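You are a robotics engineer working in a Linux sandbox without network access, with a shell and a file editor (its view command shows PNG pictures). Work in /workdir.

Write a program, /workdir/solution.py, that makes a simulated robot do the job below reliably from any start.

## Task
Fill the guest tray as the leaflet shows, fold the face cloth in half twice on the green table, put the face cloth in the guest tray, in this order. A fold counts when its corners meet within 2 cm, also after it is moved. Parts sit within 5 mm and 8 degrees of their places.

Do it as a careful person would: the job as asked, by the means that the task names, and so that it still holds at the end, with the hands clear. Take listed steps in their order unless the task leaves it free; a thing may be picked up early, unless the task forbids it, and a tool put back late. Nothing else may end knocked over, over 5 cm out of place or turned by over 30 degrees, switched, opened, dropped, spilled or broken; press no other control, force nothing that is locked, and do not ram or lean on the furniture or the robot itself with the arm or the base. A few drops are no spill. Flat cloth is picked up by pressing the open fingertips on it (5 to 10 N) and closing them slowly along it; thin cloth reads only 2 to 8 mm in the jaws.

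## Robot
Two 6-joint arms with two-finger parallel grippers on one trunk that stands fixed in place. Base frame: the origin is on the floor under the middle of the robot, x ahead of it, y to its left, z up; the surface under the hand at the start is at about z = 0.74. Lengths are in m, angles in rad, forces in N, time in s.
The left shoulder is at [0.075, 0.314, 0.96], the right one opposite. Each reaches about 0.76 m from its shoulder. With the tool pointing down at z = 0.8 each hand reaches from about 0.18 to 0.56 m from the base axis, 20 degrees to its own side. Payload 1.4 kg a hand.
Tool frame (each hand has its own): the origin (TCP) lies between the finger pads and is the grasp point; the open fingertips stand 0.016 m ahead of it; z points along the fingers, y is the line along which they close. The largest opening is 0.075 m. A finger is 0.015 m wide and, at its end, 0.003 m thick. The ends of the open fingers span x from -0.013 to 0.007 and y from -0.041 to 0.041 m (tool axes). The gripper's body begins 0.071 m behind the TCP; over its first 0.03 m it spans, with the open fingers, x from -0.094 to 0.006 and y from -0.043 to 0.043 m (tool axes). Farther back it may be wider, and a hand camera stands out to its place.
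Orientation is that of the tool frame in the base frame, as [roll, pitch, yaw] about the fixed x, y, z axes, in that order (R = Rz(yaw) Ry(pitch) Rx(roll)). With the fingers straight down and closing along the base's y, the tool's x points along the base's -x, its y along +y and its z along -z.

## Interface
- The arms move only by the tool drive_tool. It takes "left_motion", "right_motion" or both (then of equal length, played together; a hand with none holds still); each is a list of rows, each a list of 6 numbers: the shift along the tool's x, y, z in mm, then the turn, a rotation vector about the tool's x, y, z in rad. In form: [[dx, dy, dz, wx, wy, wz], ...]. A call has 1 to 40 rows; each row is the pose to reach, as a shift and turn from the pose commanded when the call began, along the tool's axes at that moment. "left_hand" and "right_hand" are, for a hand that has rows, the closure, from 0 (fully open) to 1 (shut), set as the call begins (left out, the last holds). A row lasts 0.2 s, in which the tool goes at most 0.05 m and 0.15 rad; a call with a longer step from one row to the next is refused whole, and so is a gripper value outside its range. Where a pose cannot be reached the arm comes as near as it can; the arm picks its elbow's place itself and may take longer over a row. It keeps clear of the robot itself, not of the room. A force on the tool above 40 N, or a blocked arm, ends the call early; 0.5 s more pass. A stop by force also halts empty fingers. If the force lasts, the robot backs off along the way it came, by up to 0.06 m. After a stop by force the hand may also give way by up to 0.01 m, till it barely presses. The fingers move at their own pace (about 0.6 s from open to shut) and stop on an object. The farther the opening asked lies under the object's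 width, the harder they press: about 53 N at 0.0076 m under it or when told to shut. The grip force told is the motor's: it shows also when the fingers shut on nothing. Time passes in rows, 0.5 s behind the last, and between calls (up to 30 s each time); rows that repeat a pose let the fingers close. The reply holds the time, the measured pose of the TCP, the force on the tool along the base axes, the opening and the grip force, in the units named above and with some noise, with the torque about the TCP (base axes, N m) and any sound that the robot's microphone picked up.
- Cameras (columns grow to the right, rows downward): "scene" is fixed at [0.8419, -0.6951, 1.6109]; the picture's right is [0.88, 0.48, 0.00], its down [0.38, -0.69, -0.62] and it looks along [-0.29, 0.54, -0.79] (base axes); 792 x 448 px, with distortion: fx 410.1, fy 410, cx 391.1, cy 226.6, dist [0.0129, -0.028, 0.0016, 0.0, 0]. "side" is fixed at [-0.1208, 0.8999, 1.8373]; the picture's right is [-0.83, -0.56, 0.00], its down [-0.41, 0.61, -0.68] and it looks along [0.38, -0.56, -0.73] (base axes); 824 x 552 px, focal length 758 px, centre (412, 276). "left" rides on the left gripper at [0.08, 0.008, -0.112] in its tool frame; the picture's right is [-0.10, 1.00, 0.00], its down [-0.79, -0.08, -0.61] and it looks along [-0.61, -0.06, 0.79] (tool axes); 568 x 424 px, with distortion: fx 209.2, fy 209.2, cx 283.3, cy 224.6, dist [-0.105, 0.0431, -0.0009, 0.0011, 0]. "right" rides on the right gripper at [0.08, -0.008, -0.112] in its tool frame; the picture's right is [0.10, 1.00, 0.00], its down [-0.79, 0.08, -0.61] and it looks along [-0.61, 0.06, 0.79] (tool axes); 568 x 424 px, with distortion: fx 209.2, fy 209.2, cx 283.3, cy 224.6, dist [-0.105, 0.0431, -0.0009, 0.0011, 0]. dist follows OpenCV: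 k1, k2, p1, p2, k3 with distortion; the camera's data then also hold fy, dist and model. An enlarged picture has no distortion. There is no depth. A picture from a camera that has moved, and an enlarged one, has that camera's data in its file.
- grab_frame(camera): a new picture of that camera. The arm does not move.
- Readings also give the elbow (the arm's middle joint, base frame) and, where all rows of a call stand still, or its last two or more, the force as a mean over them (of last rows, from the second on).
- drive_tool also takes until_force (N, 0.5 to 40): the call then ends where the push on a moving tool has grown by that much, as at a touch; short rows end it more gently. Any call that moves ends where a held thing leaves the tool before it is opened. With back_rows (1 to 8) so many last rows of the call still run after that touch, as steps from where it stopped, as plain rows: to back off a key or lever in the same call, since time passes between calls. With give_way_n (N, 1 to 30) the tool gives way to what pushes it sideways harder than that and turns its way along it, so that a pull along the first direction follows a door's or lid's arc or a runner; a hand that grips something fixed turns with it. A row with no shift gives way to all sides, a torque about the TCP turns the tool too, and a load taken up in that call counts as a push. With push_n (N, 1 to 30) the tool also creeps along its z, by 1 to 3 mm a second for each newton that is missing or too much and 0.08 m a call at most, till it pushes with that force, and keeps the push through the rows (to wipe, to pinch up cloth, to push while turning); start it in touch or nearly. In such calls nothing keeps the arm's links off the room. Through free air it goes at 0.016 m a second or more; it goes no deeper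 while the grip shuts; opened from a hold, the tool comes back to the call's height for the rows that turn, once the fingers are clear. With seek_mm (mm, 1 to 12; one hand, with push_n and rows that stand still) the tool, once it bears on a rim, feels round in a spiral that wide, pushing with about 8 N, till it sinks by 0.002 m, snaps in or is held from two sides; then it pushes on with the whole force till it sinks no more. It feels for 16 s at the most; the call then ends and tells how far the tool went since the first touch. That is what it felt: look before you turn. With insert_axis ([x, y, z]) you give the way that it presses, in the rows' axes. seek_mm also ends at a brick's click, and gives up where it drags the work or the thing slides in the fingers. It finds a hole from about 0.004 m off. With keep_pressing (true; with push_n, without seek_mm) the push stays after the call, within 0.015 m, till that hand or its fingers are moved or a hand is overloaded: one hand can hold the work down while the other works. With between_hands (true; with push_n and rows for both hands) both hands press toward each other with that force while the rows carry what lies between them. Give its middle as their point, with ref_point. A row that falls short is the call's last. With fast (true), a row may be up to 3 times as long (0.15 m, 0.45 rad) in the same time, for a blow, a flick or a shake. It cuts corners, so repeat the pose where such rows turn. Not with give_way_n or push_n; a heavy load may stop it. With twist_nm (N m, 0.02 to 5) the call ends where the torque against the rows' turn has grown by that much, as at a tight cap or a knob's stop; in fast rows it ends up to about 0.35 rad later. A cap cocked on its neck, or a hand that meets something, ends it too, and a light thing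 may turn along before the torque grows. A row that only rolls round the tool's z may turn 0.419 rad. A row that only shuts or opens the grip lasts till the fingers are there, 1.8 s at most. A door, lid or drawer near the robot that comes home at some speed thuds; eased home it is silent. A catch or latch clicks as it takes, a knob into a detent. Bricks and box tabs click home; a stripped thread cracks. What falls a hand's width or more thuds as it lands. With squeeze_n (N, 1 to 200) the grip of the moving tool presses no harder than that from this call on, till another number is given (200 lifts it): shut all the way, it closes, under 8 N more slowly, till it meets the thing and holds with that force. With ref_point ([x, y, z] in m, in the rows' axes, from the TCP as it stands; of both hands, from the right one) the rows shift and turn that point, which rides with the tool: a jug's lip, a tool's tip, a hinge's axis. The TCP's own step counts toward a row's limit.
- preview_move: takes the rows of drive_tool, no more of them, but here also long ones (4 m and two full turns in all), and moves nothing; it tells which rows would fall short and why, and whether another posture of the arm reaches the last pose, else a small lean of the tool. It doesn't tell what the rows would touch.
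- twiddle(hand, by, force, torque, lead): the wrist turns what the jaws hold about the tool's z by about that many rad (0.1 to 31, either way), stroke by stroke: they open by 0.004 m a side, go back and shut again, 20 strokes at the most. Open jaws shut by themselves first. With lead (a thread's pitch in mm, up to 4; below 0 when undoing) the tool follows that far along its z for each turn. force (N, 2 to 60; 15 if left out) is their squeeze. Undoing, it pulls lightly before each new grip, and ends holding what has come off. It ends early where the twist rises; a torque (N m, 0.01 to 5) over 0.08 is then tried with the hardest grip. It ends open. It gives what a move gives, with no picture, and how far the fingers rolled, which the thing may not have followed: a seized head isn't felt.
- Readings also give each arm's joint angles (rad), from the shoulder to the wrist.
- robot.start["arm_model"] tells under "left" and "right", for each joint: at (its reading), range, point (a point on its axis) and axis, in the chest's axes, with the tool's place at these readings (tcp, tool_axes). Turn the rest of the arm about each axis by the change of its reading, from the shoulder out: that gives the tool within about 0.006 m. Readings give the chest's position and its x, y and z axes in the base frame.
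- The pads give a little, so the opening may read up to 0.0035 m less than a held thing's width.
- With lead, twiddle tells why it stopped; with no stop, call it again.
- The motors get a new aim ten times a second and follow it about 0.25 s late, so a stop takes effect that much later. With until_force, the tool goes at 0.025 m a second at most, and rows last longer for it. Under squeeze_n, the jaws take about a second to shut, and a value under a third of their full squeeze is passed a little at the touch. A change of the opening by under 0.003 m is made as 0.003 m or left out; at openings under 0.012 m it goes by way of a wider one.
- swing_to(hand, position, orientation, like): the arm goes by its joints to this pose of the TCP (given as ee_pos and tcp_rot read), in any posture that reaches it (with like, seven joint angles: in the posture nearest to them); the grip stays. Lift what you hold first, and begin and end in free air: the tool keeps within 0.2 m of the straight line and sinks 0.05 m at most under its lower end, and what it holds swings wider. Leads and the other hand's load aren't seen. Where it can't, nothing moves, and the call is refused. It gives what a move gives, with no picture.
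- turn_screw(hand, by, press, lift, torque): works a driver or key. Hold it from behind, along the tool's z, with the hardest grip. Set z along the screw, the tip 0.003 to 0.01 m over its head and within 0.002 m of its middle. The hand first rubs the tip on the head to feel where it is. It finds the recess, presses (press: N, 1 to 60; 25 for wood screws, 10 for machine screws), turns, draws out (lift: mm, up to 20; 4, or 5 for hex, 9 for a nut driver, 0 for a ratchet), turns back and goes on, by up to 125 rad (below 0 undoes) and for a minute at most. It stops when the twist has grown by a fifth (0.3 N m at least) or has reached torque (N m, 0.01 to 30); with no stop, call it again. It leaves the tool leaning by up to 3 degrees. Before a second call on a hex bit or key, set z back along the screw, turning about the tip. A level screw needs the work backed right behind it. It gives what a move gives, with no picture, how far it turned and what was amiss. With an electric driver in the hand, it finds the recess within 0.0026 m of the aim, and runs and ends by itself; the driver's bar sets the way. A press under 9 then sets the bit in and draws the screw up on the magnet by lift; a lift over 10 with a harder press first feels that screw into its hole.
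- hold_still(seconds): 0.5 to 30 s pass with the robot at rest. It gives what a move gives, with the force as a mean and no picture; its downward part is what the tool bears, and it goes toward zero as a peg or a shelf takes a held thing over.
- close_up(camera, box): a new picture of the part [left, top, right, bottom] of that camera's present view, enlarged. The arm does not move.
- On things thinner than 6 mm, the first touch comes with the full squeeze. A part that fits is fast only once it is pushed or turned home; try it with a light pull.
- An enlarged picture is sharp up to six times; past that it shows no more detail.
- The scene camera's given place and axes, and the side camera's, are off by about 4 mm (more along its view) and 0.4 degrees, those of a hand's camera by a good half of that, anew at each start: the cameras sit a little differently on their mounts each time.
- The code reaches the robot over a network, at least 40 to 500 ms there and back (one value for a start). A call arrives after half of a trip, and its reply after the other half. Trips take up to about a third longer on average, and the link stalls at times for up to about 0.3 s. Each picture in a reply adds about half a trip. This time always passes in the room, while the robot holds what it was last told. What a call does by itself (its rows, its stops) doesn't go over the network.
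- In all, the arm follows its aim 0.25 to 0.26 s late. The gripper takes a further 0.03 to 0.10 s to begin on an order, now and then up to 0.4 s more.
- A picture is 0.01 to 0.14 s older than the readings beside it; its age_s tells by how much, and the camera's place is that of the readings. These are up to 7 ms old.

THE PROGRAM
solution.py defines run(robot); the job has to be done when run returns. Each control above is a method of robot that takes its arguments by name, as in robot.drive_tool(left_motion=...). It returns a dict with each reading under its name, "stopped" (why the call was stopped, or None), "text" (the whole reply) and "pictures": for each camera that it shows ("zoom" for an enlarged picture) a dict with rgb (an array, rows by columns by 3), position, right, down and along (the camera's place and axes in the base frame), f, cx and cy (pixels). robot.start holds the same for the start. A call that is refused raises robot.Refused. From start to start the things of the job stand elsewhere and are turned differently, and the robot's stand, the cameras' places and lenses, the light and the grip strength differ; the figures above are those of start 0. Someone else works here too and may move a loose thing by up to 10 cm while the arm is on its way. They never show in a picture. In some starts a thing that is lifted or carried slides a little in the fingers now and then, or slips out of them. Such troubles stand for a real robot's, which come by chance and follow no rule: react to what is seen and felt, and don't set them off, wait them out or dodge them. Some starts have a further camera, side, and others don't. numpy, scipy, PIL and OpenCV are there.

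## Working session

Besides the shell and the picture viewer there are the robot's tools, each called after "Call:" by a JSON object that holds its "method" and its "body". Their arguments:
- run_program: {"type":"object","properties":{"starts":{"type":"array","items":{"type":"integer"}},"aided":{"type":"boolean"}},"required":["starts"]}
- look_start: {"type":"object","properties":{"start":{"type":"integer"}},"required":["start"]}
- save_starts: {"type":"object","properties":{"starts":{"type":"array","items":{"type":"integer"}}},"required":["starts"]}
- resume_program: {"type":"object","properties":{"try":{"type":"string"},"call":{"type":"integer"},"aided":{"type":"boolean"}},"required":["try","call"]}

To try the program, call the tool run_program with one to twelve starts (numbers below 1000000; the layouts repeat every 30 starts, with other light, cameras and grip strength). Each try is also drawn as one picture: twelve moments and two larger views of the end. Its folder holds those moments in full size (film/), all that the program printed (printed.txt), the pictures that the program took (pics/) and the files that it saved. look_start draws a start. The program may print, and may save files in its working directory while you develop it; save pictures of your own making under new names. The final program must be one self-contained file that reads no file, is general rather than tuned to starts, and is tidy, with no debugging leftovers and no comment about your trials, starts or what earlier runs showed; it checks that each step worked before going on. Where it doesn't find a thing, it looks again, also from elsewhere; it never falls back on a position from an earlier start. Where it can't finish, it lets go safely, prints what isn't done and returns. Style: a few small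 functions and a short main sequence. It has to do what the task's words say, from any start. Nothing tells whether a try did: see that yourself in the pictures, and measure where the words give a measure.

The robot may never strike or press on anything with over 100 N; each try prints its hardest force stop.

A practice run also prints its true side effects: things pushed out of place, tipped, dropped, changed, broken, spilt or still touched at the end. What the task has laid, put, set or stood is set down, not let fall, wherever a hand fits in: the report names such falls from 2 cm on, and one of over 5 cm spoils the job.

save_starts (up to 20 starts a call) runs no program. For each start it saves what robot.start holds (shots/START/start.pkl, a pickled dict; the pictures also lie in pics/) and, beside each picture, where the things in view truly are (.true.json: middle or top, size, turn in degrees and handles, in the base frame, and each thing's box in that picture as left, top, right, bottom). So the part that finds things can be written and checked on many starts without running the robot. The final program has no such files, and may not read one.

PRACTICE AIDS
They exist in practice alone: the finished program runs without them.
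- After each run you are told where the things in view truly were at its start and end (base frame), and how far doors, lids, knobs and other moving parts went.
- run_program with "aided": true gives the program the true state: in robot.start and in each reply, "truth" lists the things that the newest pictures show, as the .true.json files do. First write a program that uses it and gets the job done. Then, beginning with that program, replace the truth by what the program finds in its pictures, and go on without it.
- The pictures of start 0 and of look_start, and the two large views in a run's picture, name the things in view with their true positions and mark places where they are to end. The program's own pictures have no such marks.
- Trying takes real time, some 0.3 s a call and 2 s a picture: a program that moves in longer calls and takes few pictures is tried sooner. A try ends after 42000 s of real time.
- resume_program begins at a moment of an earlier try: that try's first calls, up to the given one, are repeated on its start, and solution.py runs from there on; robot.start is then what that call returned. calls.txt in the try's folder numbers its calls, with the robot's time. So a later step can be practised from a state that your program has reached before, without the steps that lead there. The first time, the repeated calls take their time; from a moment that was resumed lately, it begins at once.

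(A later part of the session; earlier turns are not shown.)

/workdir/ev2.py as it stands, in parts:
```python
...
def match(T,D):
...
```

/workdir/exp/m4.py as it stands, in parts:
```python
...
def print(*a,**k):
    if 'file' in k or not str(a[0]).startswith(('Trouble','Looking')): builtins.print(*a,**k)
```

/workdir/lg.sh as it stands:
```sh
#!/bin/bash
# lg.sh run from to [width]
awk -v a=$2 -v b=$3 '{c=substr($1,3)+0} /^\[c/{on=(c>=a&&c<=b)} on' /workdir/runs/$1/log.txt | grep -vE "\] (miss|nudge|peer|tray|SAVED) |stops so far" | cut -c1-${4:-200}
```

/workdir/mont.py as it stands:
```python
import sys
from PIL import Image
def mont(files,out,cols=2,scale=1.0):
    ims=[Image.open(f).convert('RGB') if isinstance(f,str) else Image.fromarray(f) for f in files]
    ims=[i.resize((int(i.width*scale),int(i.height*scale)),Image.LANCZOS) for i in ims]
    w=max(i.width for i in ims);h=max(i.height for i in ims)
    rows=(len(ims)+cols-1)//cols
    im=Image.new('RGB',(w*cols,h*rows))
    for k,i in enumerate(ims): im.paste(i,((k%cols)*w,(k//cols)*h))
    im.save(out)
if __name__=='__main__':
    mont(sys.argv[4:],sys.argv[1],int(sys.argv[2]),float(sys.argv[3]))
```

Call:
{"method": "run_program", "body": {"starts": [50,52,44,41,36,3,9,13], "aided": true}}

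```text
start 50: the program ran to its end; ended at 4214 s after 1894 calls; force stops 0; side effects: none; picture: runs/069_start50/film.png
truly, at the start (base frame, m): guest tray middle [0.511, -0.137, 0.753], turned -175.0 degrees; round soap dish middle [0.398, 0.449, 0.751], turned 30.0 degrees; round honey soap middle [0.385, 0.308, 0.754], turned -178.0 degrees; hand salve pot middle [0.756, 0.228, 0.761], turned -180.0 degrees; votive candle middle [0.43, 0.121, 0.765], turned -13.0 degrees; lip balm tube middle [0.493, 0.439, 0.773], turned -103.0 degrees; face cloth middle [0.539, 0.159, 0.761], its own corners [[0.557, 0.15, 0.743], [0.585, 0.06, 0.751], [0.576, 0.061, 0.771], [0.579, 0.294, 0.743]], 26% lying open; green table top [0.66, 0.1, 0.74], turned -90.0 degrees; guest tray top [0.506, -0.086, 0.746], turned -175.0 degrees
truly, at the end (base frame, m): guest tray middle [0.512, -0.146, 0.753], turned -175.0 degrees; round soap dish middle [0.583, -0.24, 0.757], turned -103.0 degrees; round honey soap middle [0.583, -0.239, 0.766], turned 12.0 degrees; hand salve pot middle [0.504, -0.271, 0.767], turned 111.0 degrees; votive candle middle [0.445, -0.233, 0.771], turned -167.0 degrees; lip balm tube middle [0.512, -0.214, 0.779], turned 48.0 degrees; face cloth middle [0.429, 0.214, 0.746], its own corners [[0.376, 0.37, 0.746], [0.354, 0.074, 0.743], [0.358, 0.068, 0.756], [0.36, 0.356, 0.75]], 54% lying open; green table top [0.66, 0.1, 0.74], turned -90.0 degrees; guest tray top [0.507, -0.094, 0.746], turned -175.0 degrees

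start 52: the program ran to its end; ended at 3295 s after 1587 calls; force stops 0; side effects: none; picture: runs/069_start52/film.png
truly, at the start (base frame, m): guest tray middle [0.474, -0.166, 0.753], turned -91.0 degrees; round soap dish middle [0.622, 0.175, 0.751], turned 60.0 degrees; round honey soap middle [0.588, 0.367, 0.754], turned 125.0 degrees; hand salve pot middle [0.747, 0.36, 0.761], turned 142.0 degrees; votive candle middle [0.4, 0.172, 0.765], turned -47.0 degrees; lip balm tube middle [0.494, 0.341, 0.773], turned -94.0 degrees; face cloth middle [0.489, 0.059, 0.761], its own corners [[0.507, 0.05, 0.743], [0.535, -0.04, 0.751], [0.526, -0.039, 0.771], [0.529, 0.194, 0.743]], 26% lying open; green table top [0.61, 0.0, 0.74], turned -90.0 degrees; guest tray top [0.422, -0.165, 0.746], turned -91.0 degrees
truly, at the end (base frame, m): guest tray middle [0.474, -0.165, 0.753], turned -91.0 degrees; round soap dish middle [0.577, -0.105, 0.757], turned 49.0 degrees; round honey soap middle [0.576, -0.105, 0.766], turned 22.0 degrees; hand salve pot middle [0.6, -0.185, 0.767], turned 15.0 degrees; votive candle middle [0.556, -0.239, 0.771], turned 84.0 degrees; lip balm tube middle [0.543, -0.174, 0.779], turned -124.0 degrees; face cloth middle [0.42, -0.158, 0.759], its own corners [[0.363, -0.228, 0.769], [0.368, -0.24, 0.759], [0.366, -0.233, 0.755], [0.36, -0.235, 0.749]], 27% lying open; green table top [0.61, 0.0, 0.74], turned -90.0 degrees; guest tray top [0.422, -0.165, 0.746], turned -91.0 degrees
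Done: the tray is filled and the folded cloth lies in it.

start 44: the program ran to its end; ended at 1559 s after 775 calls; force stops 0; side effects: none; picture: runs/069_start44/film.png
truly, at the start (base frame, m): guest tray middle [0.444, -0.382, 0.753], turned -104.0 degrees; round soap dish middle [0.488, 0.151, 0.751], turned 1.0 degrees; round honey soap middle [0.492, 0.006, 0.754], turned -164.0 degrees; hand salve pot middle [0.254, 0.173, 0.761], turned 55.0 degrees; votive candle middle [0.377, 0.129, 0.765], turned -110.0 degrees; lip balm tube middle [0.399, 0.259, 0.773], turned -92.0 degrees; face cloth middle [0.361, -0.071, 0.764], its own corners [[0.382, -0.07, 0.743], [0.43, -0.149, 0.747], [0.426, -0.165, 0.752], [0.346, 0.075, 0.749]], 24% lying open; green table top [0.51, -0.1, 0.74], turned -90.0 degrees; guest tray top [0.393, -0.37, 0.746], turned -104.0 degrees
truly, at the end (base frame, m): guest tray middle [0.444, -0.383, 0.753], turned -104.0 degrees; round soap dish middle [0.556, -0.35, 0.757], turned 170.0 degrees; round honey soap middle [0.556, -0.351, 0.766], turned 162.0 degrees; hand salve pot middle [0.56, -0.431, 0.767], turned -65.0 degrees; votive candle middle [0.508, -0.473, 0.771], turned -11.0 degrees; lip balm tube middle [0.509, -0.407, 0.779], turned 127.0 degrees; face cloth middle [0.394, -0.364, 0.758], its own corners [[0.324, -0.419, 0.774], [0.321, -0.424, 0.75], [0.327, -0.432, 0.752], [0.319, -0.429, 0.756]], 26% lying open; green table top [0.51, -0.1, 0.74], turned -90.0 degrees; guest tray top [0.393, -0.37, 0.746], turned -104.0 degrees
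Done: the tray is filled and the folded cloth lies in it.

start 41: the program ran to its end; ended at 2050 s after 941 calls; force stops 0; side effects: none; picture: runs/069_start41/film.png
truly, at the start (base frame, m): guest tray middle [0.379, -0.123, 0.753], turned -67.0 degrees; round soap dish middle [0.275, 0.483, 0.751], turned 76.0 degrees; round honey soap middle [0.233, 0.185, 0.754], turned -177.0 degrees; hand salve pot middle [0.502, 0.446, 0.761], turned -45.0 degrees; votive candle middle [0.226, 0.304, 0.765], turned 52.0 degrees; lip balm tube middle [0.41, 0.451, 0.773], turned -99.0 degrees; face cloth middle [0.394, 0.211, 0.757], its own corners [[0.438, 0.189, 0.743], [0.455, 0.091, 0.749], [0.338, 0.241, 0.743], [0.457, 0.335, 0.743]], 36% lying open; green table top [0.51, 0.1, 0.74], turned -90.0 degrees; guest tray top [0.331, -0.143, 0.746], turned -67.0 degrees; guest tray leaflet middle [0.701, 0.149, 0.873], turned -87.0 degrees
truly, at the end (base frame, m): guest tray middle [0.379, -0.123, 0.753], turned -67.0 degrees; round soap dish middle [0.45, -0.03, 0.757], turned 106.0 degrees; round honey soap middle [0.45, -0.032, 0.766], turned -27.0 degrees; hand salve pot middle [0.501, -0.093, 0.767], turned 165.0 degrees; votive candle middle [0.473, -0.162, 0.775], turned -106.0 degrees; lip balm tube middle [0.445, -0.103, 0.779], turned 112.0 degrees; face cloth middle [0.326, -0.141, 0.758], its own corners [[0.31, -0.238, 0.758], [0.312, -0.235, 0.75], [0.304, -0.23, 0.749], [0.312, -0.229, 0.773]], 26% lying open; green table top [0.51, 0.1, 0.74], turned -90.0 degrees; guest tray top [0.331, -0.143, 0.746], turned -67.0 degrees
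Done: the tray is filled and the folded cloth lies in it.

start 36: the program ran to its end; ended at 1281 s after 620 calls; force stops 0; side effects: none; picture: runs/069_start36/film.png
truly, at the start (base frame, m): guest tray middle [0.49, -0.192, 0.753], turned 168.0 degrees; round soap dish middle [0.748, 0.284, 0.751], turned 126.0 degrees; round honey soap middle [0.634, 0.195, 0.754], turned -131.0 degrees; hand salve pot middle [0.694, 0.431, 0.761], turned -4.0 degrees; votive candle middle [0.386, 0.182, 0.765], turned -64.0 degrees; lip balm tube middle [0.422, 0.314, 0.773], turned -93.0 degrees; face cloth middle [0.539, 0.109, 0.761], its own corners [[0.557, 0.1, 0.743], [0.585, 0.01, 0.751], [0.576, 0.011, 0.771], [0.579, 0.244, 0.743]], 26% lying open; green table top [0.66, 0.05, 0.74], turned -90.0 degrees; guest tray top [0.501, -0.142, 0.746], turned 168.0 degrees
truly, at the end (base frame, m): guest tray middle [0.509, -0.189, 0.753], turned 157.0 degrees; round soap dish middle [0.524, -0.304, 0.757], turned -89.0 degrees; round honey soap middle [0.522, -0.303, 0.766], turned 121.0 degrees; hand salve pot middle [0.444, -0.294, 0.767], turned -95.0 degrees; votive candle middle [0.409, -0.234, 0.771], turned -165.0 degrees; lip balm tube middle [0.472, -0.255, 0.779], turned -38.0 degrees; face cloth middle [0.532, -0.133, 0.761], its own corners [[0.455, -0.176, 0.754], [0.453, -0.186, 0.749], [0.446, -0.176, 0.765], [0.45, -0.191, 0.76]], 26% lying open; green table top [0.66, 0.05, 0.74], turned -90.0 degrees; guest tray top [0.53, -0.141, 0.746], turned 157.0 degrees
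Done: the tray is filled and the folded cloth lies in it.

start 3: the program ran to its end; ended at 2741 s after 1431 calls; force stops 0; side effects: none; picture: runs/069_start3/film.png
truly, at the start (base frame, m): guest tray middle [0.475, -0.27, 0.753], turned 176.0 degrees; round soap dish middle [0.513, 0.249, 0.751], turned -104.0 degrees; round honey soap middle [0.409, 0.286, 0.754], turned -87.0 degrees; hand salve pot middle [0.323, 0.177, 0.761], turned -53.0 degrees; votive candle middle [0.33, 0.036, 0.765], turned 67.0 degrees; lip balm tube middle [0.404, 0.182, 0.773], turned -85.0 degrees; face cloth middle [0.453, 0.048, 0.758], its own corners [[0.495, 0.029, 0.743], [0.515, -0.065, 0.747], [0.402, 0.035, 0.743], [0.483, 0.17, 0.743]], 31% lying open; green table top [0.61, -0.05, 0.74], turned -90.0 degrees; guest tray top [0.478, -0.218, 0.746], turned 176.0 degrees
truly, at the end (base frame, m): guest tray middle [0.488, -0.263, 0.753], turned 164.0 degrees; round soap dish middle [0.519, -0.377, 0.757], turned 2.0 degrees; round honey soap middle [0.519, -0.379, 0.766], turned 144.0 degrees; hand salve pot middle [0.435, -0.377, 0.767], turned -157.0 degrees; votive candle middle [0.395, -0.319, 0.771], turned 6.0 degrees; lip balm tube middle [0.462, -0.325, 0.779], turned 149.0 degrees; face cloth middle [0.501, -0.207, 0.759], its own corners [[0.42, -0.265, 0.749], [0.424, -0.271, 0.756], [0.427, -0.271, 0.761], [0.426, -0.255, 0.767]], 26% lying open; green table top [0.61, -0.05, 0.74], turned -90.0 degrees; guest tray top [0.503, -0.213, 0.746], turned 164.0 degrees
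Done: the tray is filled and the folded cloth lies in it.

start 9: the program ran to its end; ended at 1237 s after 664 calls; force stops 0; side effects: none; picture: runs/069_start9/film.png
truly, at the start (base frame, m): guest tray middle [0.431, -0.243, 0.753], turned 40.0 degrees; round soap dish middle [0.551, 0.252, 0.751], turned 174.0 degrees; round honey soap middle [0.528, 0.135, 0.754], turned 46.0 degrees; hand salve pot middle [0.621, 0.37, 0.761], turned -19.0 degrees; votive candle middle [0.476, 0.332, 0.765], turned -98.0 degrees; lip balm tube middle [0.415, 0.324, 0.773], turned -60.0 degrees; face cloth middle [0.439, 0.059, 0.761], its own corners [[0.457, 0.05, 0.743], [0.485, -0.04, 0.751], [0.476, -0.039, 0.771], [0.479, 0.194, 0.743]], 26% lying open; green table top [0.56, 0.0, 0.74], turned -90.0 degrees; guest tray top [0.465, -0.282, 0.746], turned 40.0 degrees
truly, at the end (base frame, m): guest tray middle [0.431, -0.243, 0.753], turned 40.0 degrees; round soap dish middle [0.323, -0.205, 0.757], turned 65.0 degrees; round honey soap middle [0.323, -0.203, 0.766], turned -23.0 degrees; hand salve pot middle [0.367, -0.135, 0.767], turned -90.0 degrees; votive candle middle [0.436, -0.132, 0.771], turned 173.0 degrees; lip balm tube middle [0.394, -0.186, 0.779], turned -136.0 degrees; face cloth middle [0.463, -0.278, 0.761], its own corners [[0.375, -0.29, 0.752], [0.372, -0.279, 0.752], [0.374, -0.277, 0.765], [0.368, -0.289, 0.752]], 26% lying open; green table top [0.56, 0.0, 0.74], turned -90.0 degrees; guest tray top [0.465, -0.283, 0.746], turned 40.0 degrees
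Done: the tray is filled and the folded cloth lies in it.

start 13: the program ran to its end; ended at 4361 s after 2217 calls; force stops 0; side effects: none; picture: runs/069_start13/film.png
truly, at the start (base frame, m): guest tray middle [0.478, -0.291, 0.753], turned -80.0 degrees; round soap dish middle [0.348, 0.241, 0.751], turned 28.0 degrees; round honey soap middle [0.665, 0.1, 0.754], turned -138.0 degrees; hand salve pot middle [0.494, 0.353, 0.761], turned -152.0 degrees; votive candle middle [0.577, 0.186, 0.765], turned 168.0 degrees; lip balm tube middle [0.361, 0.309, 0.773], turned -119.0 degrees; face cloth middle [0.441, 0.026, 0.763], its own corners [[0.457, 0.019, 0.743], [0.491, -0.07, 0.755], [0.408, 0.023, 0.797], [0.467, 0.171, 0.744]], 23% lying open; green table top [0.61, 0.0, 0.74], turned -90.0 degrees; guest tray top [0.426, -0.3, 0.746], turned -80.0 degrees
truly, at the end (base frame, m): guest tray middle [0.478, -0.291, 0.753], turned -80.0 degrees; round soap dish middle [0.568, -0.214, 0.757], turned -163.0 degrees; round honey soap middle [0.569, -0.213, 0.766], turned 175.0 degrees; hand salve pot middle [0.605, -0.291, 0.767], turned 88.0 degrees; votive candle middle [0.573, -0.35, 0.771], turned -95.0 degrees; lip balm tube middle [0.548, -0.287, 0.779], turned 140.0 degrees; face cloth middle [0.427, -0.299, 0.758], its own corners [[0.387, -0.378, 0.749], [0.392, -0.382, 0.765], [0.383, -0.388, 0.758], [0.392, -0.391, 0.749]], 26% lying open; green table top [0.61, 0.0, 0.74], turned -90.0 degrees; guest tray top [0.427, -0.3, 0.746], turned -80.0 degrees
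Done: the tray is filled and the folded cloth lies in it.
```

```bash
cd /workdir; ls runs/069_start41 | grep -v packet; cat runs/069_start41/printed.txt | cut -c1-200 | tail -3; grep -h "seated\|ACCEPT" runs/069_start41/log.txt | cut -c1-220; for s in 50 52 44 41 36 3 9 13; do echo == $s; grep -h "TROUBLE\|RELAY\|INSIDE\|STOPPED\|FLAT" runs/069_start$s/log.txt | sed 's/ t[0-9]* p[0-9]*//; s/FLAT.*/FLAT/; s/TROUBLE the//' | cut -c1-70 | tr '\n' ' '; echo; done
```

```text
calls.txt
film
film.png
log.txt
pics
printed.txt
shots.pkl
solution.py
Done: the tray is filled and the folded cloth lies in it.
[c79 t145 p24] seated 1 dish 0.918 [1.8179, -0.538, 0.5714, 5.3973, -4.9161, 0.0] true offset [[2.2, -1.2], foot, 6, tilt, 0]
[c97 t168 p30] seated 6 dish 1.0 [1.7154, -0.7216, 0.8447, 4.8538, 0.4738, -0.0] true offset [[1.9, -1.0], foot, 6, tilt, 0]
[c114 t208 p34] seated 1 soap 0.9485 [0.5508, -1.8582, 0.0025, -9.7717, -4.889, 0.0] true offset [[1.9, -3.0], foot, 12, tilt, 0]
[c132 t237 p40] seated 6 soap 1.0 [0.7568, -1.6822, -0.5165, 4.0626, -0.5863, 0.0] true offset [[2.0, -3.0], foot, 12, tilt, 0]
[c158 t310 p46] seated 1 pot 0.687 [-1.3348, -0.4193, 1.4736, -9.4573, 26.6985, 0.0] true offset [[-0.1, 0.6], foot, 6, tilt, 0]
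[c173 t333 p51] seated 5 pot 0.9767 [-0.2851, 0.2757, 0.3957, 4.4607, -2.1574, -0.0] true offset [[-0.1, 0.7], foot, 6, tilt, 0]
[c203 t407 p57] seated 1 candle 0.9057 [0.637, 0.8003, -0.5486, 5.9815, 9.4815, 0.0] true offset [[2.0, 1.2], foot, 6, tilt, 0]
[c221 t432 p63] seated 6 candle 0.7976 [0.5476, 0.0329, -3.418, 20.0104, 37.9778, -0.0] true offset [[-10.1, -2.2], foot, 0, tilt, 37]
[c253 t508 p70] seated 1 balm 0.7978 [-0.0616, 0.5523, -0.0447, -14.6318, 47.6213, -0.0] true offset [[0.2, 1.2], foot, 6, tilt, 0]
[c271 t534 p76] seated 6 balm 0.9286 [0.8025, 0.9213, 0.4075, 1.8779, 1.8481, 0.0] true offset [[0.2, 1.2], foot, 6, tilt, 0]
[c865 t1919 p220] ACCEPT [[[1.9, -0.9], foot, 6, tilt, 0], [[1.9, -2.9], foot, 12, tilt, 0], [[-0.1, 0.6], foot, 6, tilt, 0], [[-10.2, -2.4], foot, 0, tilt, 37], [[0.2, 1.1], foot, 6, tilt, 0]]
[c867 t1926 p221] seated 1 soap 0.8776 [0.809, -2.1492, -0.1454, 8.2036, 5.3907, -0.0] true offset [[1.9, -2.9], foot, 12, tilt, 0]
[c885 t1949 p227] seated 6 soap 0.8922 [0.8905, -1.6106, -0.2166, -3.6902, 5.6442, -0.0] true offset [[1.8, -2.8], foot, 12, tilt, 0]
[c887 t1954 p228] seated 1 pot 0.7105 [-1.0871, -0.5242, 1.5163, -5.1479, 25.7746, 0.0] true offset [[-0.1, 0.7], foot, 6, tilt, 0]
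[c902 t1980 p233] seated 5 pot 0.8864 [0.0365, 0.3782, 0.1694, -3.1628, 11.428, -0.0] true offset [[-0.2, 0.9], foot, 6, tilt, 0]
[c904 t1984 p234] seated 1 candle 0.3333 [-0.293, 1.2461, 0.5193, 28.177, -25.3116, 0.0] true offset [[-10.2, -2.4], foot, 0, tilt, 37]
[c919 t2006 p239] seated 5 candle 0.6235 [-0.3281, 1.3103, -2.932, -12.34, 14.7045, -0.0] true offset [[-10.1, -2.2], foot, 0, tilt, 37]
[c921 t2013 p240] seated 1 balm 0.809 [0.0736, 0.4296, -0.2637, -11.7725, 48.764, -0.0] true offset [[0.2, 1.2], foot, 6, tilt, 0]
[c939 t2038 p246] seated 6 balm 0.8916 [1.2221, 0.9414, 0.3575, 1.4866, 7.037, 0.0] true offset [[0.2, 1.2], foot, 6, tilt, 0]
== 50
[c358] STOPPED stopped in row 3 (left hand): the held thing left the t [c360]  load has slipped [c456] FLAT [c594] INSIDE [-0.0814, -0.0932] [0.0934, 0.0775] [c683] TROUBLE a part has left its place  [c869] FLAT [c1006] INSIDE [-0.0872, -0.0932] [0.0901, 0.0775] [c1092] TROUBLE a part has left its place  [c1169]  tray is not where it was [c1189]  candle is badly held [c1220]  tray is not where it was [c1242]  tray is not where it was [c1264]  tray is not where it was [c1286]  tray is not where it was [c1308]  tray is not where it was [c1330]  tray is not where it was [c1352]  tray is not where it was [c1370]  candle does not get to its place  [c1388]  tray is not where it was [c1410]  tray is not where it was [c1432]  tray is not where it was [c1454]  tray is not where it was [c1476]  tray is not where it was [c1498]  tray is not where it was [c1520]  tray is not where it was [c1542]  tray is not where it was [c1564]  tray is not where it was [c1586]  tray is not where it was [c1604]  candle does not get to its place  [c1624]  tray is not where it was [c1646]  tray is not where it was [c1737]  balm does not go into its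 place [c1843] FLAT [c1891]  corners of the cloth do not meet  
== 52
[c112]  soap is not as it was [c137] STOPPED stopped in row 6 (left hand): the held thing left the t [c139]  load has slipped [c216] STOPPED stopped in row 5 (right hand): the held thing left the  [c218]  load has slipped [c463] FLAT [c507]  corners of the cloth do not meet  [c562] STOPPED stopped in row 16 (right hand): the held thing left the [c564]  load has slipped [c583]  cloth is not in the fingers [c670] FLAT [c716]  corners of the cloth do not meet  [c797] FLAT [c933] INSIDE [-0.0878, -0.0875] [0.0757, 0.086] [c1004] TROUBLE a part has left its place  [c1096]  pot does not sit in its place [c1130]  pot does not sit in its place [c1166]  pot does not sit in its place [c1202]  pot does not sit in its place [c1365] FLAT [c1503] INSIDE [-0.0888, -0.0875] [0.0783, 0.0876] 
== 44
[c69] STOPPED stopped in row 1 (left hand): the held thing left the to [c71]  load has slipped [c426] FLAT [c468]  corners of the cloth do not meet  [c547] FLAT [c682] INSIDE [-0.0882, -0.0868] [0.0754, 0.0858] 
== 41
[c350] FLAT [c365] RELAY [c369] RELAY [c373] RELAY [c373]  lower half of the cloth does not lie flat  [c447] FLAT [c557]  corners of the cloth do not meet  [c707] FLAT [c847] INSIDE [-0.0868, -0.0888] [0.0968, 0.0844] 
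== 36
[c79] STOPPED stopped in row 5 (right hand): the held thing left the t [c81]  load has slipped [c395] FLAT [c535] INSIDE [-0.0879, -0.0901] [0.0876, 0.0775] 
== 3
[c64]  dish is not as it was [c361] FLAT [c497] INSIDE [-0.0845, -0.0807] [0.0885, 0.0852] [c589] TROUBLE a part has left its place  [c776] FLAT [c786] STOPPED stopped in row 21 (left hand): the held thing left the  [c788]  load has slipped  [c855] FLAT [c865] STOPPED stopped in row 18 (right hand): the held thing left the [c867]  load has slipped  [c901]  cloth is not in the fingers [c983] FLAT [c1010]  fold is not neat  [c1203] FLAT [c1341] INSIDE [-0.0833, -0.0826] [0.0891, 0.0788] 
== 9
[c114] STOPPED stopped in row 5 (left hand): the held thing left the t [c116]  load has slipped [c141] STOPPED stopped in row 6 (left hand): the held thing left the t [c143]  load has slipped [c250] STOPPED stopped in row 6 (left hand): the held thing left the t [c252]  load has slipped [c425] FLAT [c565] INSIDE [-0.0789, -0.0775] [0.0783, 0.091] 
== 13
[c363] FLAT [c470]  corners of the cloth do not meet  [c488] STOPPED None [left hand out of reach, approached as far as the  [c604] FLAT [c738] INSIDE [-0.0875, -0.0859] [0.0799, 0.0871] [c827] TROUBLE a part has left its place  [c1010] FLAT [c1022] RELAY [c1153] INSIDE [-0.0903, -0.0877] [0.079, 0.0908] [c1242] TROUBLE a part has left its place  [c1594] FLAT [c1642]  corners of the cloth do not meet  [c1759] FLAT [c1769] STOPPED stopped in row 16 (left hand): the held thing left the [c1771]  load has slipped  [c1906] re is no free way [c1987] FLAT [c2124] INSIDE [-0.088, -0.0871] [0.0844, 0.0889] 
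```

```bash
cd /workdir && for s in 50 52 3 13; do echo == $s; grep -h "seated" runs/069_start$s/log.txt | python3 -c "
import sys,re
for l in sys.stdin:
    m=re.match(r'\[c(\d+) t\d+ p(\d+)\] seated (\d) (\w+) ([\d.]+) (\[.*?\]) true offset \[(\[.*?\]), foot, (-?\d+), tilt, (\d+)',l)
    if not m: print(l[:100]); continue
    v=eval(m[6]); d=sum(x*x for x in v[:3])**.5; a=sum(x*x for x in v[3:])**.5
    if int(m[9])>1 or float(m[5])<.62 or d>4 or a>80: print(m[1],'p'+m[2],m[3],m[4],m[5][:4],[round(x) for x in v[:5]],m[7],m[8],m[9])
"; done; cat pv.py
```

```text
== 50
628 p164 1 pot 0.82 [1, -1, -1, 240, 200] [0.4, 0.3] 6 0
668 p178 1 balm 0.57 [-3, -5, -2, 172, -173] [1.8, -7.6] 5 18
683 p183 5 balm 0.87 [2, 2, 1, 309, 51] [2.0, -7.6] 5 18
742 p198 6 pot 0.82 [0, 0, 1, 10, 84] [0.2, 0.3] 6 0
1026 p279 1 soap 0.86 [-3, 4, 2, 0, -19] [2.0, 1.0] 12 0
1060 p291 1 candle 0.70 [-4, 3, -2, -225, -306] [-5.7, 3.3] 4 23
1078 p297 6 candle 0.43 [-3, 1, 2, -292, -200] [-5.8, 3.4] 4 23
1080 p298 1 balm 0.43 [-7, 3, 3, -11, -201] [-8.6, 1.5] 5 18
1092 p302 4 balm 0.73 [-5, 2, -2, -9, -275] [-8.6, 1.5] 5 18
1118 p306 1 soap 0.86 [-1, 3, 0, 146, 151] [2.3, 1.2] 12 0
1693 p523 6 candle 0.88 [-4, 1, 0, -11, -3] [-0.9, 1.5] 6 0
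== 52
967 p242 1 pot 0.67 [-6, 1, 5, -6, -17] [-0.9, -2.5] 6 0
1130 p291 1 pot 0.79 [-3, -1, 3, 9, 75] [1.2, -0.8] 6 0
1202 p313 1 pot 0.58 [1, 1, 1, -25, 12] [2.2, 0.9] 6 0
== 3
159 p46 1 soap 0.82 [-1, -1, 3, -128, -74] [0.6, -4.2] 12 0
517 p147 1 soap 0.86 [-1, -1, 2, -98, -87] [0.4, -3.2] 12 0
571 p166 1 balm 0.34 [0, -1, 0, 8, 25] [-1.3, -6.0] 5 14
589 p172 6 balm 0.59 [-2, -1, 0, 91, -152] [-1.3, -6.0] 5 14
643 p186 4 pot 0.72 [0, -1, 2, 75, 68] [1.0, -1.6] 6 0
== 13
778 p208 1 pot 0.61 [-2, -1, 3, -8, 36] [0.4, -0.6] 6 0
793 p213 5 pot 0.91 [-1, 0, 1, -99, 111] [0.4, -0.3] 6 0
1193 p329 1 pot 0.63 [-2, -1, 3, -15, 51] [1.4, -0.1] 6 0
1208 p334 5 pot 0.90 [-1, 0, 2, -127, 118] [1.4, 0.7] 6 0
1359 p376 1 pot 0.57 [0, -1, 1, 16, 11] [1.4, -2.0] 6 0
2164 p554 1 pot 0.58 [0, -1, 1, 10, 26] [1.4, -2.0] 6 0
import sys,glob,os,cv2,numpy as np
run,cols,w=sys.argv[1],int(sys.argv[2]),int(sys.argv[3])
F=sorted([f for f in glob.glob(f'/workdir/runs/{run}/pics/*.png') if not os.path.basename(f).startswith('000_')],key=lambda f:int(os.path.basename(f).split('_')[0]))
ims=[]
for p in sys.argv[4:]:
    im=cv2.imread(F[int(p)]); im=cv2.resize(im,(w,int(w*im.shape[0]/im.shape[1])),interpolation=cv2.INTER_AREA); c=np.zeros((int(w*.75),w,3),np.uint8); c[:len(im)]=im[:len(c)]
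    cv2.putText(c,p,(4,16),0,.55,(0,0,255),2); ims.append(c)
ims+=[ims[0]*0]*(-len(ims)%cols)
cv2.imwrite('/workdir/v/s.png',np.vstack([np.hstack(ims[i:i+cols]) for i in range(0,len(ims),cols)]))
```

```bash
cd /workdir && grep -h "seated" runs/069_start52/log.txt | grep pot | cut -c1-170; grep -h "seated" runs/069_start13/log.txt | grep pot| cut -c1-170; python3 pv.py 069_start41 4 400 57 58 59 60 61 62 63 234
```

```text
[c261 t533 p72] seated 1 pot 0.7328 [-1.0699, -1.1587, 1.1193, 7.5966, 13.6514, -0.0] true offset [[0.1, -2.6], foot, 6, tilt, 0]
[c273 t550 p76] seated 4 pot 0.732 [-0.8474, -0.7636, 0.1239, 37.3046, 19.7277, 0.0] true offset [[-0.8, -1.6], foot, 6, tilt, 0]
[c967 t2081 p242] seated 1 pot 0.6724 [-5.8355, 0.7044, 5.1058, -6.0945, -17.0446, 0.0] true offset [[-0.9, -2.5], foot, 6, tilt, 0]
[c1096 t2302 p280] seated 1 pot 0.681 [-2.2398, 0.3986, 3.1412, -6.7233, 28.9929, 0.0] true offset [[1.0, -0.7], foot, 6, tilt, 0]
[c1130 t2374 p291] seated 1 pot 0.7949 [-2.8189, -0.5312, 3.099, 9.1377, 75.3701, 0.0] true offset [[1.2, -0.8], foot, 6, tilt, 0]
[c1166 t2449 p302] seated 1 pot 0.7672 [-1.4996, 0.0441, 1.541, -1.3549, 24.4742, -0.0] true offset [[-0.9, -0.4], foot, 6, tilt, 0]
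[c1202 t2524 p313] seated 1 pot 0.5862 [1.0951, 0.8147, 1.0392, -25.1374, 11.6236, -0.0] true offset [[2.2, 0.9], foot, 6, tilt, 0]
[c1237 t2603 p324] seated 1 pot 0.7155 [1.4538, 1.2717, 0.8177, -26.6148, 7.9602, -0.0] true offset [[2.1, 0.7], foot, 6, tilt, 0]
[c1249 t2620 p328] seated 4 pot 0.7478 [1.6743, 1.6837, 0.6573, -4.0529, 4.2056, 0.0001] true offset [[2.1, 0.8], foot, 6, tilt, 0]
[c1537 t3212 p404] seated 1 pot 0.6667 [2.0302, 1.5118, 0.5576, -5.4604, 18.0823, -0.0] true offset [[2.1, 0.8], foot, 6, tilt, 0]
[c1549 t3230 p408] seated 4 pot 0.713 [1.8245, 1.1861, 0.5446, 0.7662, 13.7045, -0.0001] true offset [[2.1, 0.8], foot, 6, tilt, 0]
[c180 t340 p50] seated 1 pot 0.7586 [0.895, 0.3771, 0.6423, -11.732, 22.2149, -0.0] true offset [[0.4, -0.5], foot, 6, tilt, 0]
[c198 t365 p56] seated 6 pot 0.9451 [1.276, 0.4886, 0.3643, -12.9383, 13.5393, 0.0] true offset [[0.4, -0.3], foot, 6, tilt, 0]
[c778 t1503 p208] seated 1 pot 0.6121 [-1.8243, -0.8989, 3.1809, -8.3018, 36.3759, 0.0] true offset [[0.4, -0.6], foot, 6, tilt, 0]
[c793 t1525 p213] seated 5 pot 0.918 [-0.5591, -0.2878, 1.0103, -99.3433, 110.8192, -0.0] true offset [[0.4, -0.3], foot, 6, tilt, 0]
[c937 t1778 p254] seated 1 pot 0.6293 [-2.0592, -0.6095, 3.3602, -23.4766, 58.4343, 0.0] true offset [[1.4, 0.2], foot, 6, tilt, 0]
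[c952 t1800 p259] seated 5 pot 0.7692 [0.7475, 0.7039, 1.0127, 17.1192, 6.2862, 0.0] true offset [[1.4, 0.5], foot, 6, tilt, 0]
[c1193 t2240 p329] seated 1 pot 0.6379 [-2.0227, -0.7666, 3.3806, -14.9017, 51.1908, -0.0] true offset [[1.4, -0.1], foot, 6, tilt, 0]
[c1208 t2262 p334] seated 5 pot 0.9041 [-0.5816, -0.3896, 1.5749, -126.9694, 117.7179, 0.0] true offset [[1.4, 0.7], foot, 6, tilt, 0]
[c1359 t2537 p376] seated 1 pot 0.5726 [0.1443, -1.4365, 0.607, 16.0113, 11.0503, 0.0] true offset [[1.4, -2.0], foot, 6, tilt, 0]
[c1377 t2562 p382] seated 6 pot 0.9011 [0.4094, -1.0397, 0.6852, 19.1889, -12.9, 0.0] true offset [[1.4, -1.6], foot, 6, tilt, 0]
[c2164 t4278 p554] seated 1 pot 0.5897 [-0.1867, -1.4875, 1.2017, 9.7549, 26.0168, -0.0] true offset [[1.4, -2.0], foot, 6, tilt, 0]
[c2179 t4300 p559] seated 5 pot 0.9121 [0.3958, -1.2283, 0.798, 30.4618, -6.6535, -0.0] true offset [[1.4, -1.7], foot, 6, tilt, 0]
```

View /workdir/v/s.png

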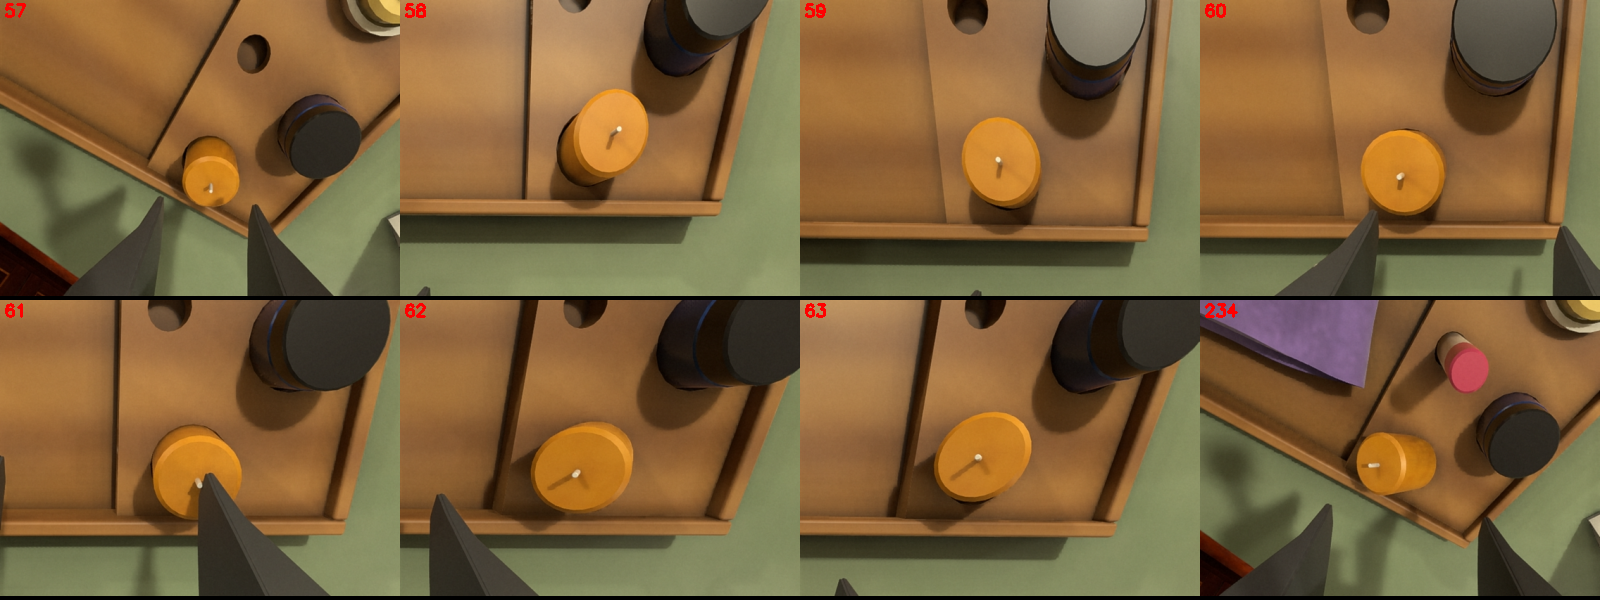

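```bash
cd /workdir && ./lg.sh 069_start50 1140 1225 | grep -v "miss\|nudge" | cut -c1-200; cat dev.py | head -60
```

```text
[c1153 t2575 p318] seated 6 pot 0.7931 [-0.3035, -0.1905, 1.3026, 35.6008, 33.7986, -0.0] true offset [[0.7, 0.3], foot, 6, tilt, 0]
[c1153 t2575 p318] pick candle right -0.7912 -1.2332
[c1155 t2586 p319] close candle 0.7105 [-4.2377, 2.2183, 1.3394] true [[7.4, -0.1, 0.6], 22]
[c1157 t2594 p319] gripped 0.0335 [-0.0009, 0.0, 0.0321]
[c1160 t2600 p320] load candle 0.6167 [-0.5582, -0.6749, -1.5324, 79.0876, -122.2428, 0.0] true [[12.3, 2.3, -2.2], 22]
[c1162 t2604 p321] load candle 0.5692 [-0.7331, -1.4511, 2.6923, -85.6048, 312.565, -0.0] true [[14.8, 3.5, -6.4], 30]
[c1165 t2610 p321] above [6.3104, 2.3344, 5.7048] true offset [[11.0, 6.6], foot, 11, tilt, 29]
[c1166 t2613 p321] sunk [2.3783, 1.4625, -2.4749] true offset [[8.0, 5.6], foot, 4, tilt, 30]
[c1167 t2620 p321] rubbed [2.6679, 1.2125, -1.9097] true offset [[8.0, 5.6], foot, 4, tilt, 30]
[c1169 t2623 p322] load candle 0.7015 [10.9355, 4.85, -6.3906, -11.5678, 68.5977, 0.0] true [[4.6, -0.9, 3.5], 13]
[c1169 t2623 p322] TROUBLE the tray is not where it was
[c1187 t2662 p329] locate balm 1.3635 [0.5076, -0.2121, 0.746] [-0.317, -0.0059, 0.9484] [0.502, -0.214, 0.779]
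[c1187 t2662 p329] stock True []
[c1189 t2667 p330] load candle 0.9296 [2.2065, 0.5288, 0.4403, -50.7092, 234.7812, 0.0] true [[3.1, -2.7, 1.7], 9]
[c1189 t2667 p330] TROUBLE the candle is badly held
[c1206 t2705 p337] locate balm 1.407 [0.5079, -0.2125, 0.7469] [-0.325, -0.0026, 0.9457] [0.502, -0.214, 0.779]
[c1206 t2705 p337] stock True []
[c1206 t2705 p337] relay -0.8864 [0.398, 0.0373, 0.7731]
[c1208 t2713 p338] load candle 0.92 [0.2267, -0.3161, 0.1936, 2.2337, 12.7794, 0.0] true [[5.6, -6.4, 2.2], 5]
[c1209 t2716 p338] stood [1.2586, -3.3888, -1.4575]
[c1211 t2720 p338] pick candle right -0.3038 -1.2637
[c1213 t2725 p339] close candle 0.8276 [1.758, -5.2399, -4.1262] true [[6.0, -2.5, 4.1], 0]
[c1215 t2732 p339] gripped 0.0342 [-0.0045, 0.0, 0.0304]
[c1218 t2737 p340] load candle 0.7931 [0.3248, -0.295, -0.0258, 2.4109, -9.1621, 0.0] true [[4.4, -3.6, 2.9], 0]
[c1220 t2741 p341] load candle 0.8689 [1.7261, 0.698, -0.6467, -58.0899, 85.5879, 0.0] true [[2.7, -3.2, 3.8], 1]
[c1220 t2741 p341] TROUBLE the tray is not where it was
import pickle,glob,json,sys,time
for f in open('/workdir/src/ORDER').read().split(): exec(compile(open(f'/workdir/src/{f}.py').read(),f'/workdir/src/{f}.py','exec'))
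exec(open('/workdir/src/devhead.py').read())
sys.path.insert(0,'/workdir')
from mont import mont
np.set_printoptions(precision=4,suppress=True,linewidth=200)
def joints(o,side): return np.delete(np.array(o[side+'_joint angles']),2)
def truth(s):
    T={}
    for k in (s%30,s%30+30):
      for f in glob.glob(f'/workdir/shots/{k}/pics/*.true.json'):
        for t in json.load(open(f))['things']:
            n=t['name'].split()[-1]
            if 'cheese' in t['name']: continue
            if n=='tray' and 'top' in t: n='bay'
            T[{'tube':'balm'}.get(n,n)]=dict(t,c=np.array(t.get('centre',t.get('top'))))
    return T
class FakeRobot:
    class Refused(Exception): pass
    def __init__(s,k): s.start=pickle.load(open(f'/workdir/shots/{k}/start.pkl','rb'))
    def swing_to(s,**k): return s.start
    def grab_frame(s,camera): return s.start
    def close_up(s,camera,box): return dict(pictures=dict(zoom=s.start['pictures'][camera]))
def load(run):
    """shots of a run as Shot objects with frozen poses"""
    D=pickle.load(open(f'{run}/shots.pkl','rb')); out=[]
    for d in D['shots']:
        s=Shot.__new__(Shot); s.__dict__.update(d); s.rgb=cv2.imdecode(d['rgb'],1); s.hidden=cv2.imdecode(d['hidden'],0)
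        s.size=np.array(s.rgb.shape[1::-1]); s.arm=None; s.given=(s.position,s.axes); s.error=Unknown(np.zeros(6),[0.0007]*3+[0.0025]*3); s.unknowns=[s.error]
        s.screen=Leaflet(D['extra']['leaflet']); out.append(s)
    return out,D['extra']
def ready(s):
    s.smooth=cv2.GaussianBlur(s.rgb.astype(np.float32),(0,0),0.8); return s
def dots(im,shot,P,col,r=0):
    for u in shot.project(P).reshape(-1,2):
        if shot.inside(u): cv2.circle(im,(int(round(u[0])),int(round(u[1]))),r,col,-1)
def overlay(shot,bodies,hid=True):
    im=shot.rgb.copy()
    if hid: im[cv2.morphologyEx(shot.hidden,cv2.MORPH_GRADIENT,np.ones((2,2)))>0]=(255,0,255)
    for b in bodies:
        o,R=b.pose()
        if hasattr(b,'outlines'):
            for P,_,_ in b.outlines((shot.position-o)@R): dots(im,shot,P@R.T+o,(0,255,255))
        else: dots(im,shot,b.corners(),(0,0,255),2)
    return im
def show(p,u,Z=300):
    m=Match(u,p,3); r=.04*u.scale(p.middle()); c=u.project(p.middle()); k=Z/2/r
    im=cv2.warpAffine(u.rgb,np.array([[k,0,Z/2-k*c[0]],[0,k,Z/2-k*c[1]]]),(Z,Z),flags=cv2.INTER_CUBIC)
    for Q,_,_ in p.outlines(p.local(u.position)):
        for v in (u.project(p.world(Q))-c)*k+Z/2: cv2.circle(im,tuple(v.round().astype(int)),1,(255,0,255),-1)
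    for v in (m.pixels-c)*k+Z/2: cv2.circle(im,tuple(v.round().astype(int)),1,(0,255,255),-1)
    return im
def sheet(ims,name='v/s.png',cols=6):
    ims=list(ims); ims+=[ims[0]*0]*(-len(ims)%cols)
    cv2.imwrite(name,np.vstack([np.hstack(ims[i:i+cols]) for i in range(0,len(ims),cols)])[:,:,::-1])

def true_scene(s):
    rig=Rig(FakeRobot(s)); T=truth(s)
    for a in rig.arms: a.parked=a.goal=a.q=parking_posture(rig,a); a.parked_bulk=a.bulk(a.parked)
    T.setdefault('leaflet',dict(c=T['table']['c']+[.23,-.1,0],yaw=-90))
```

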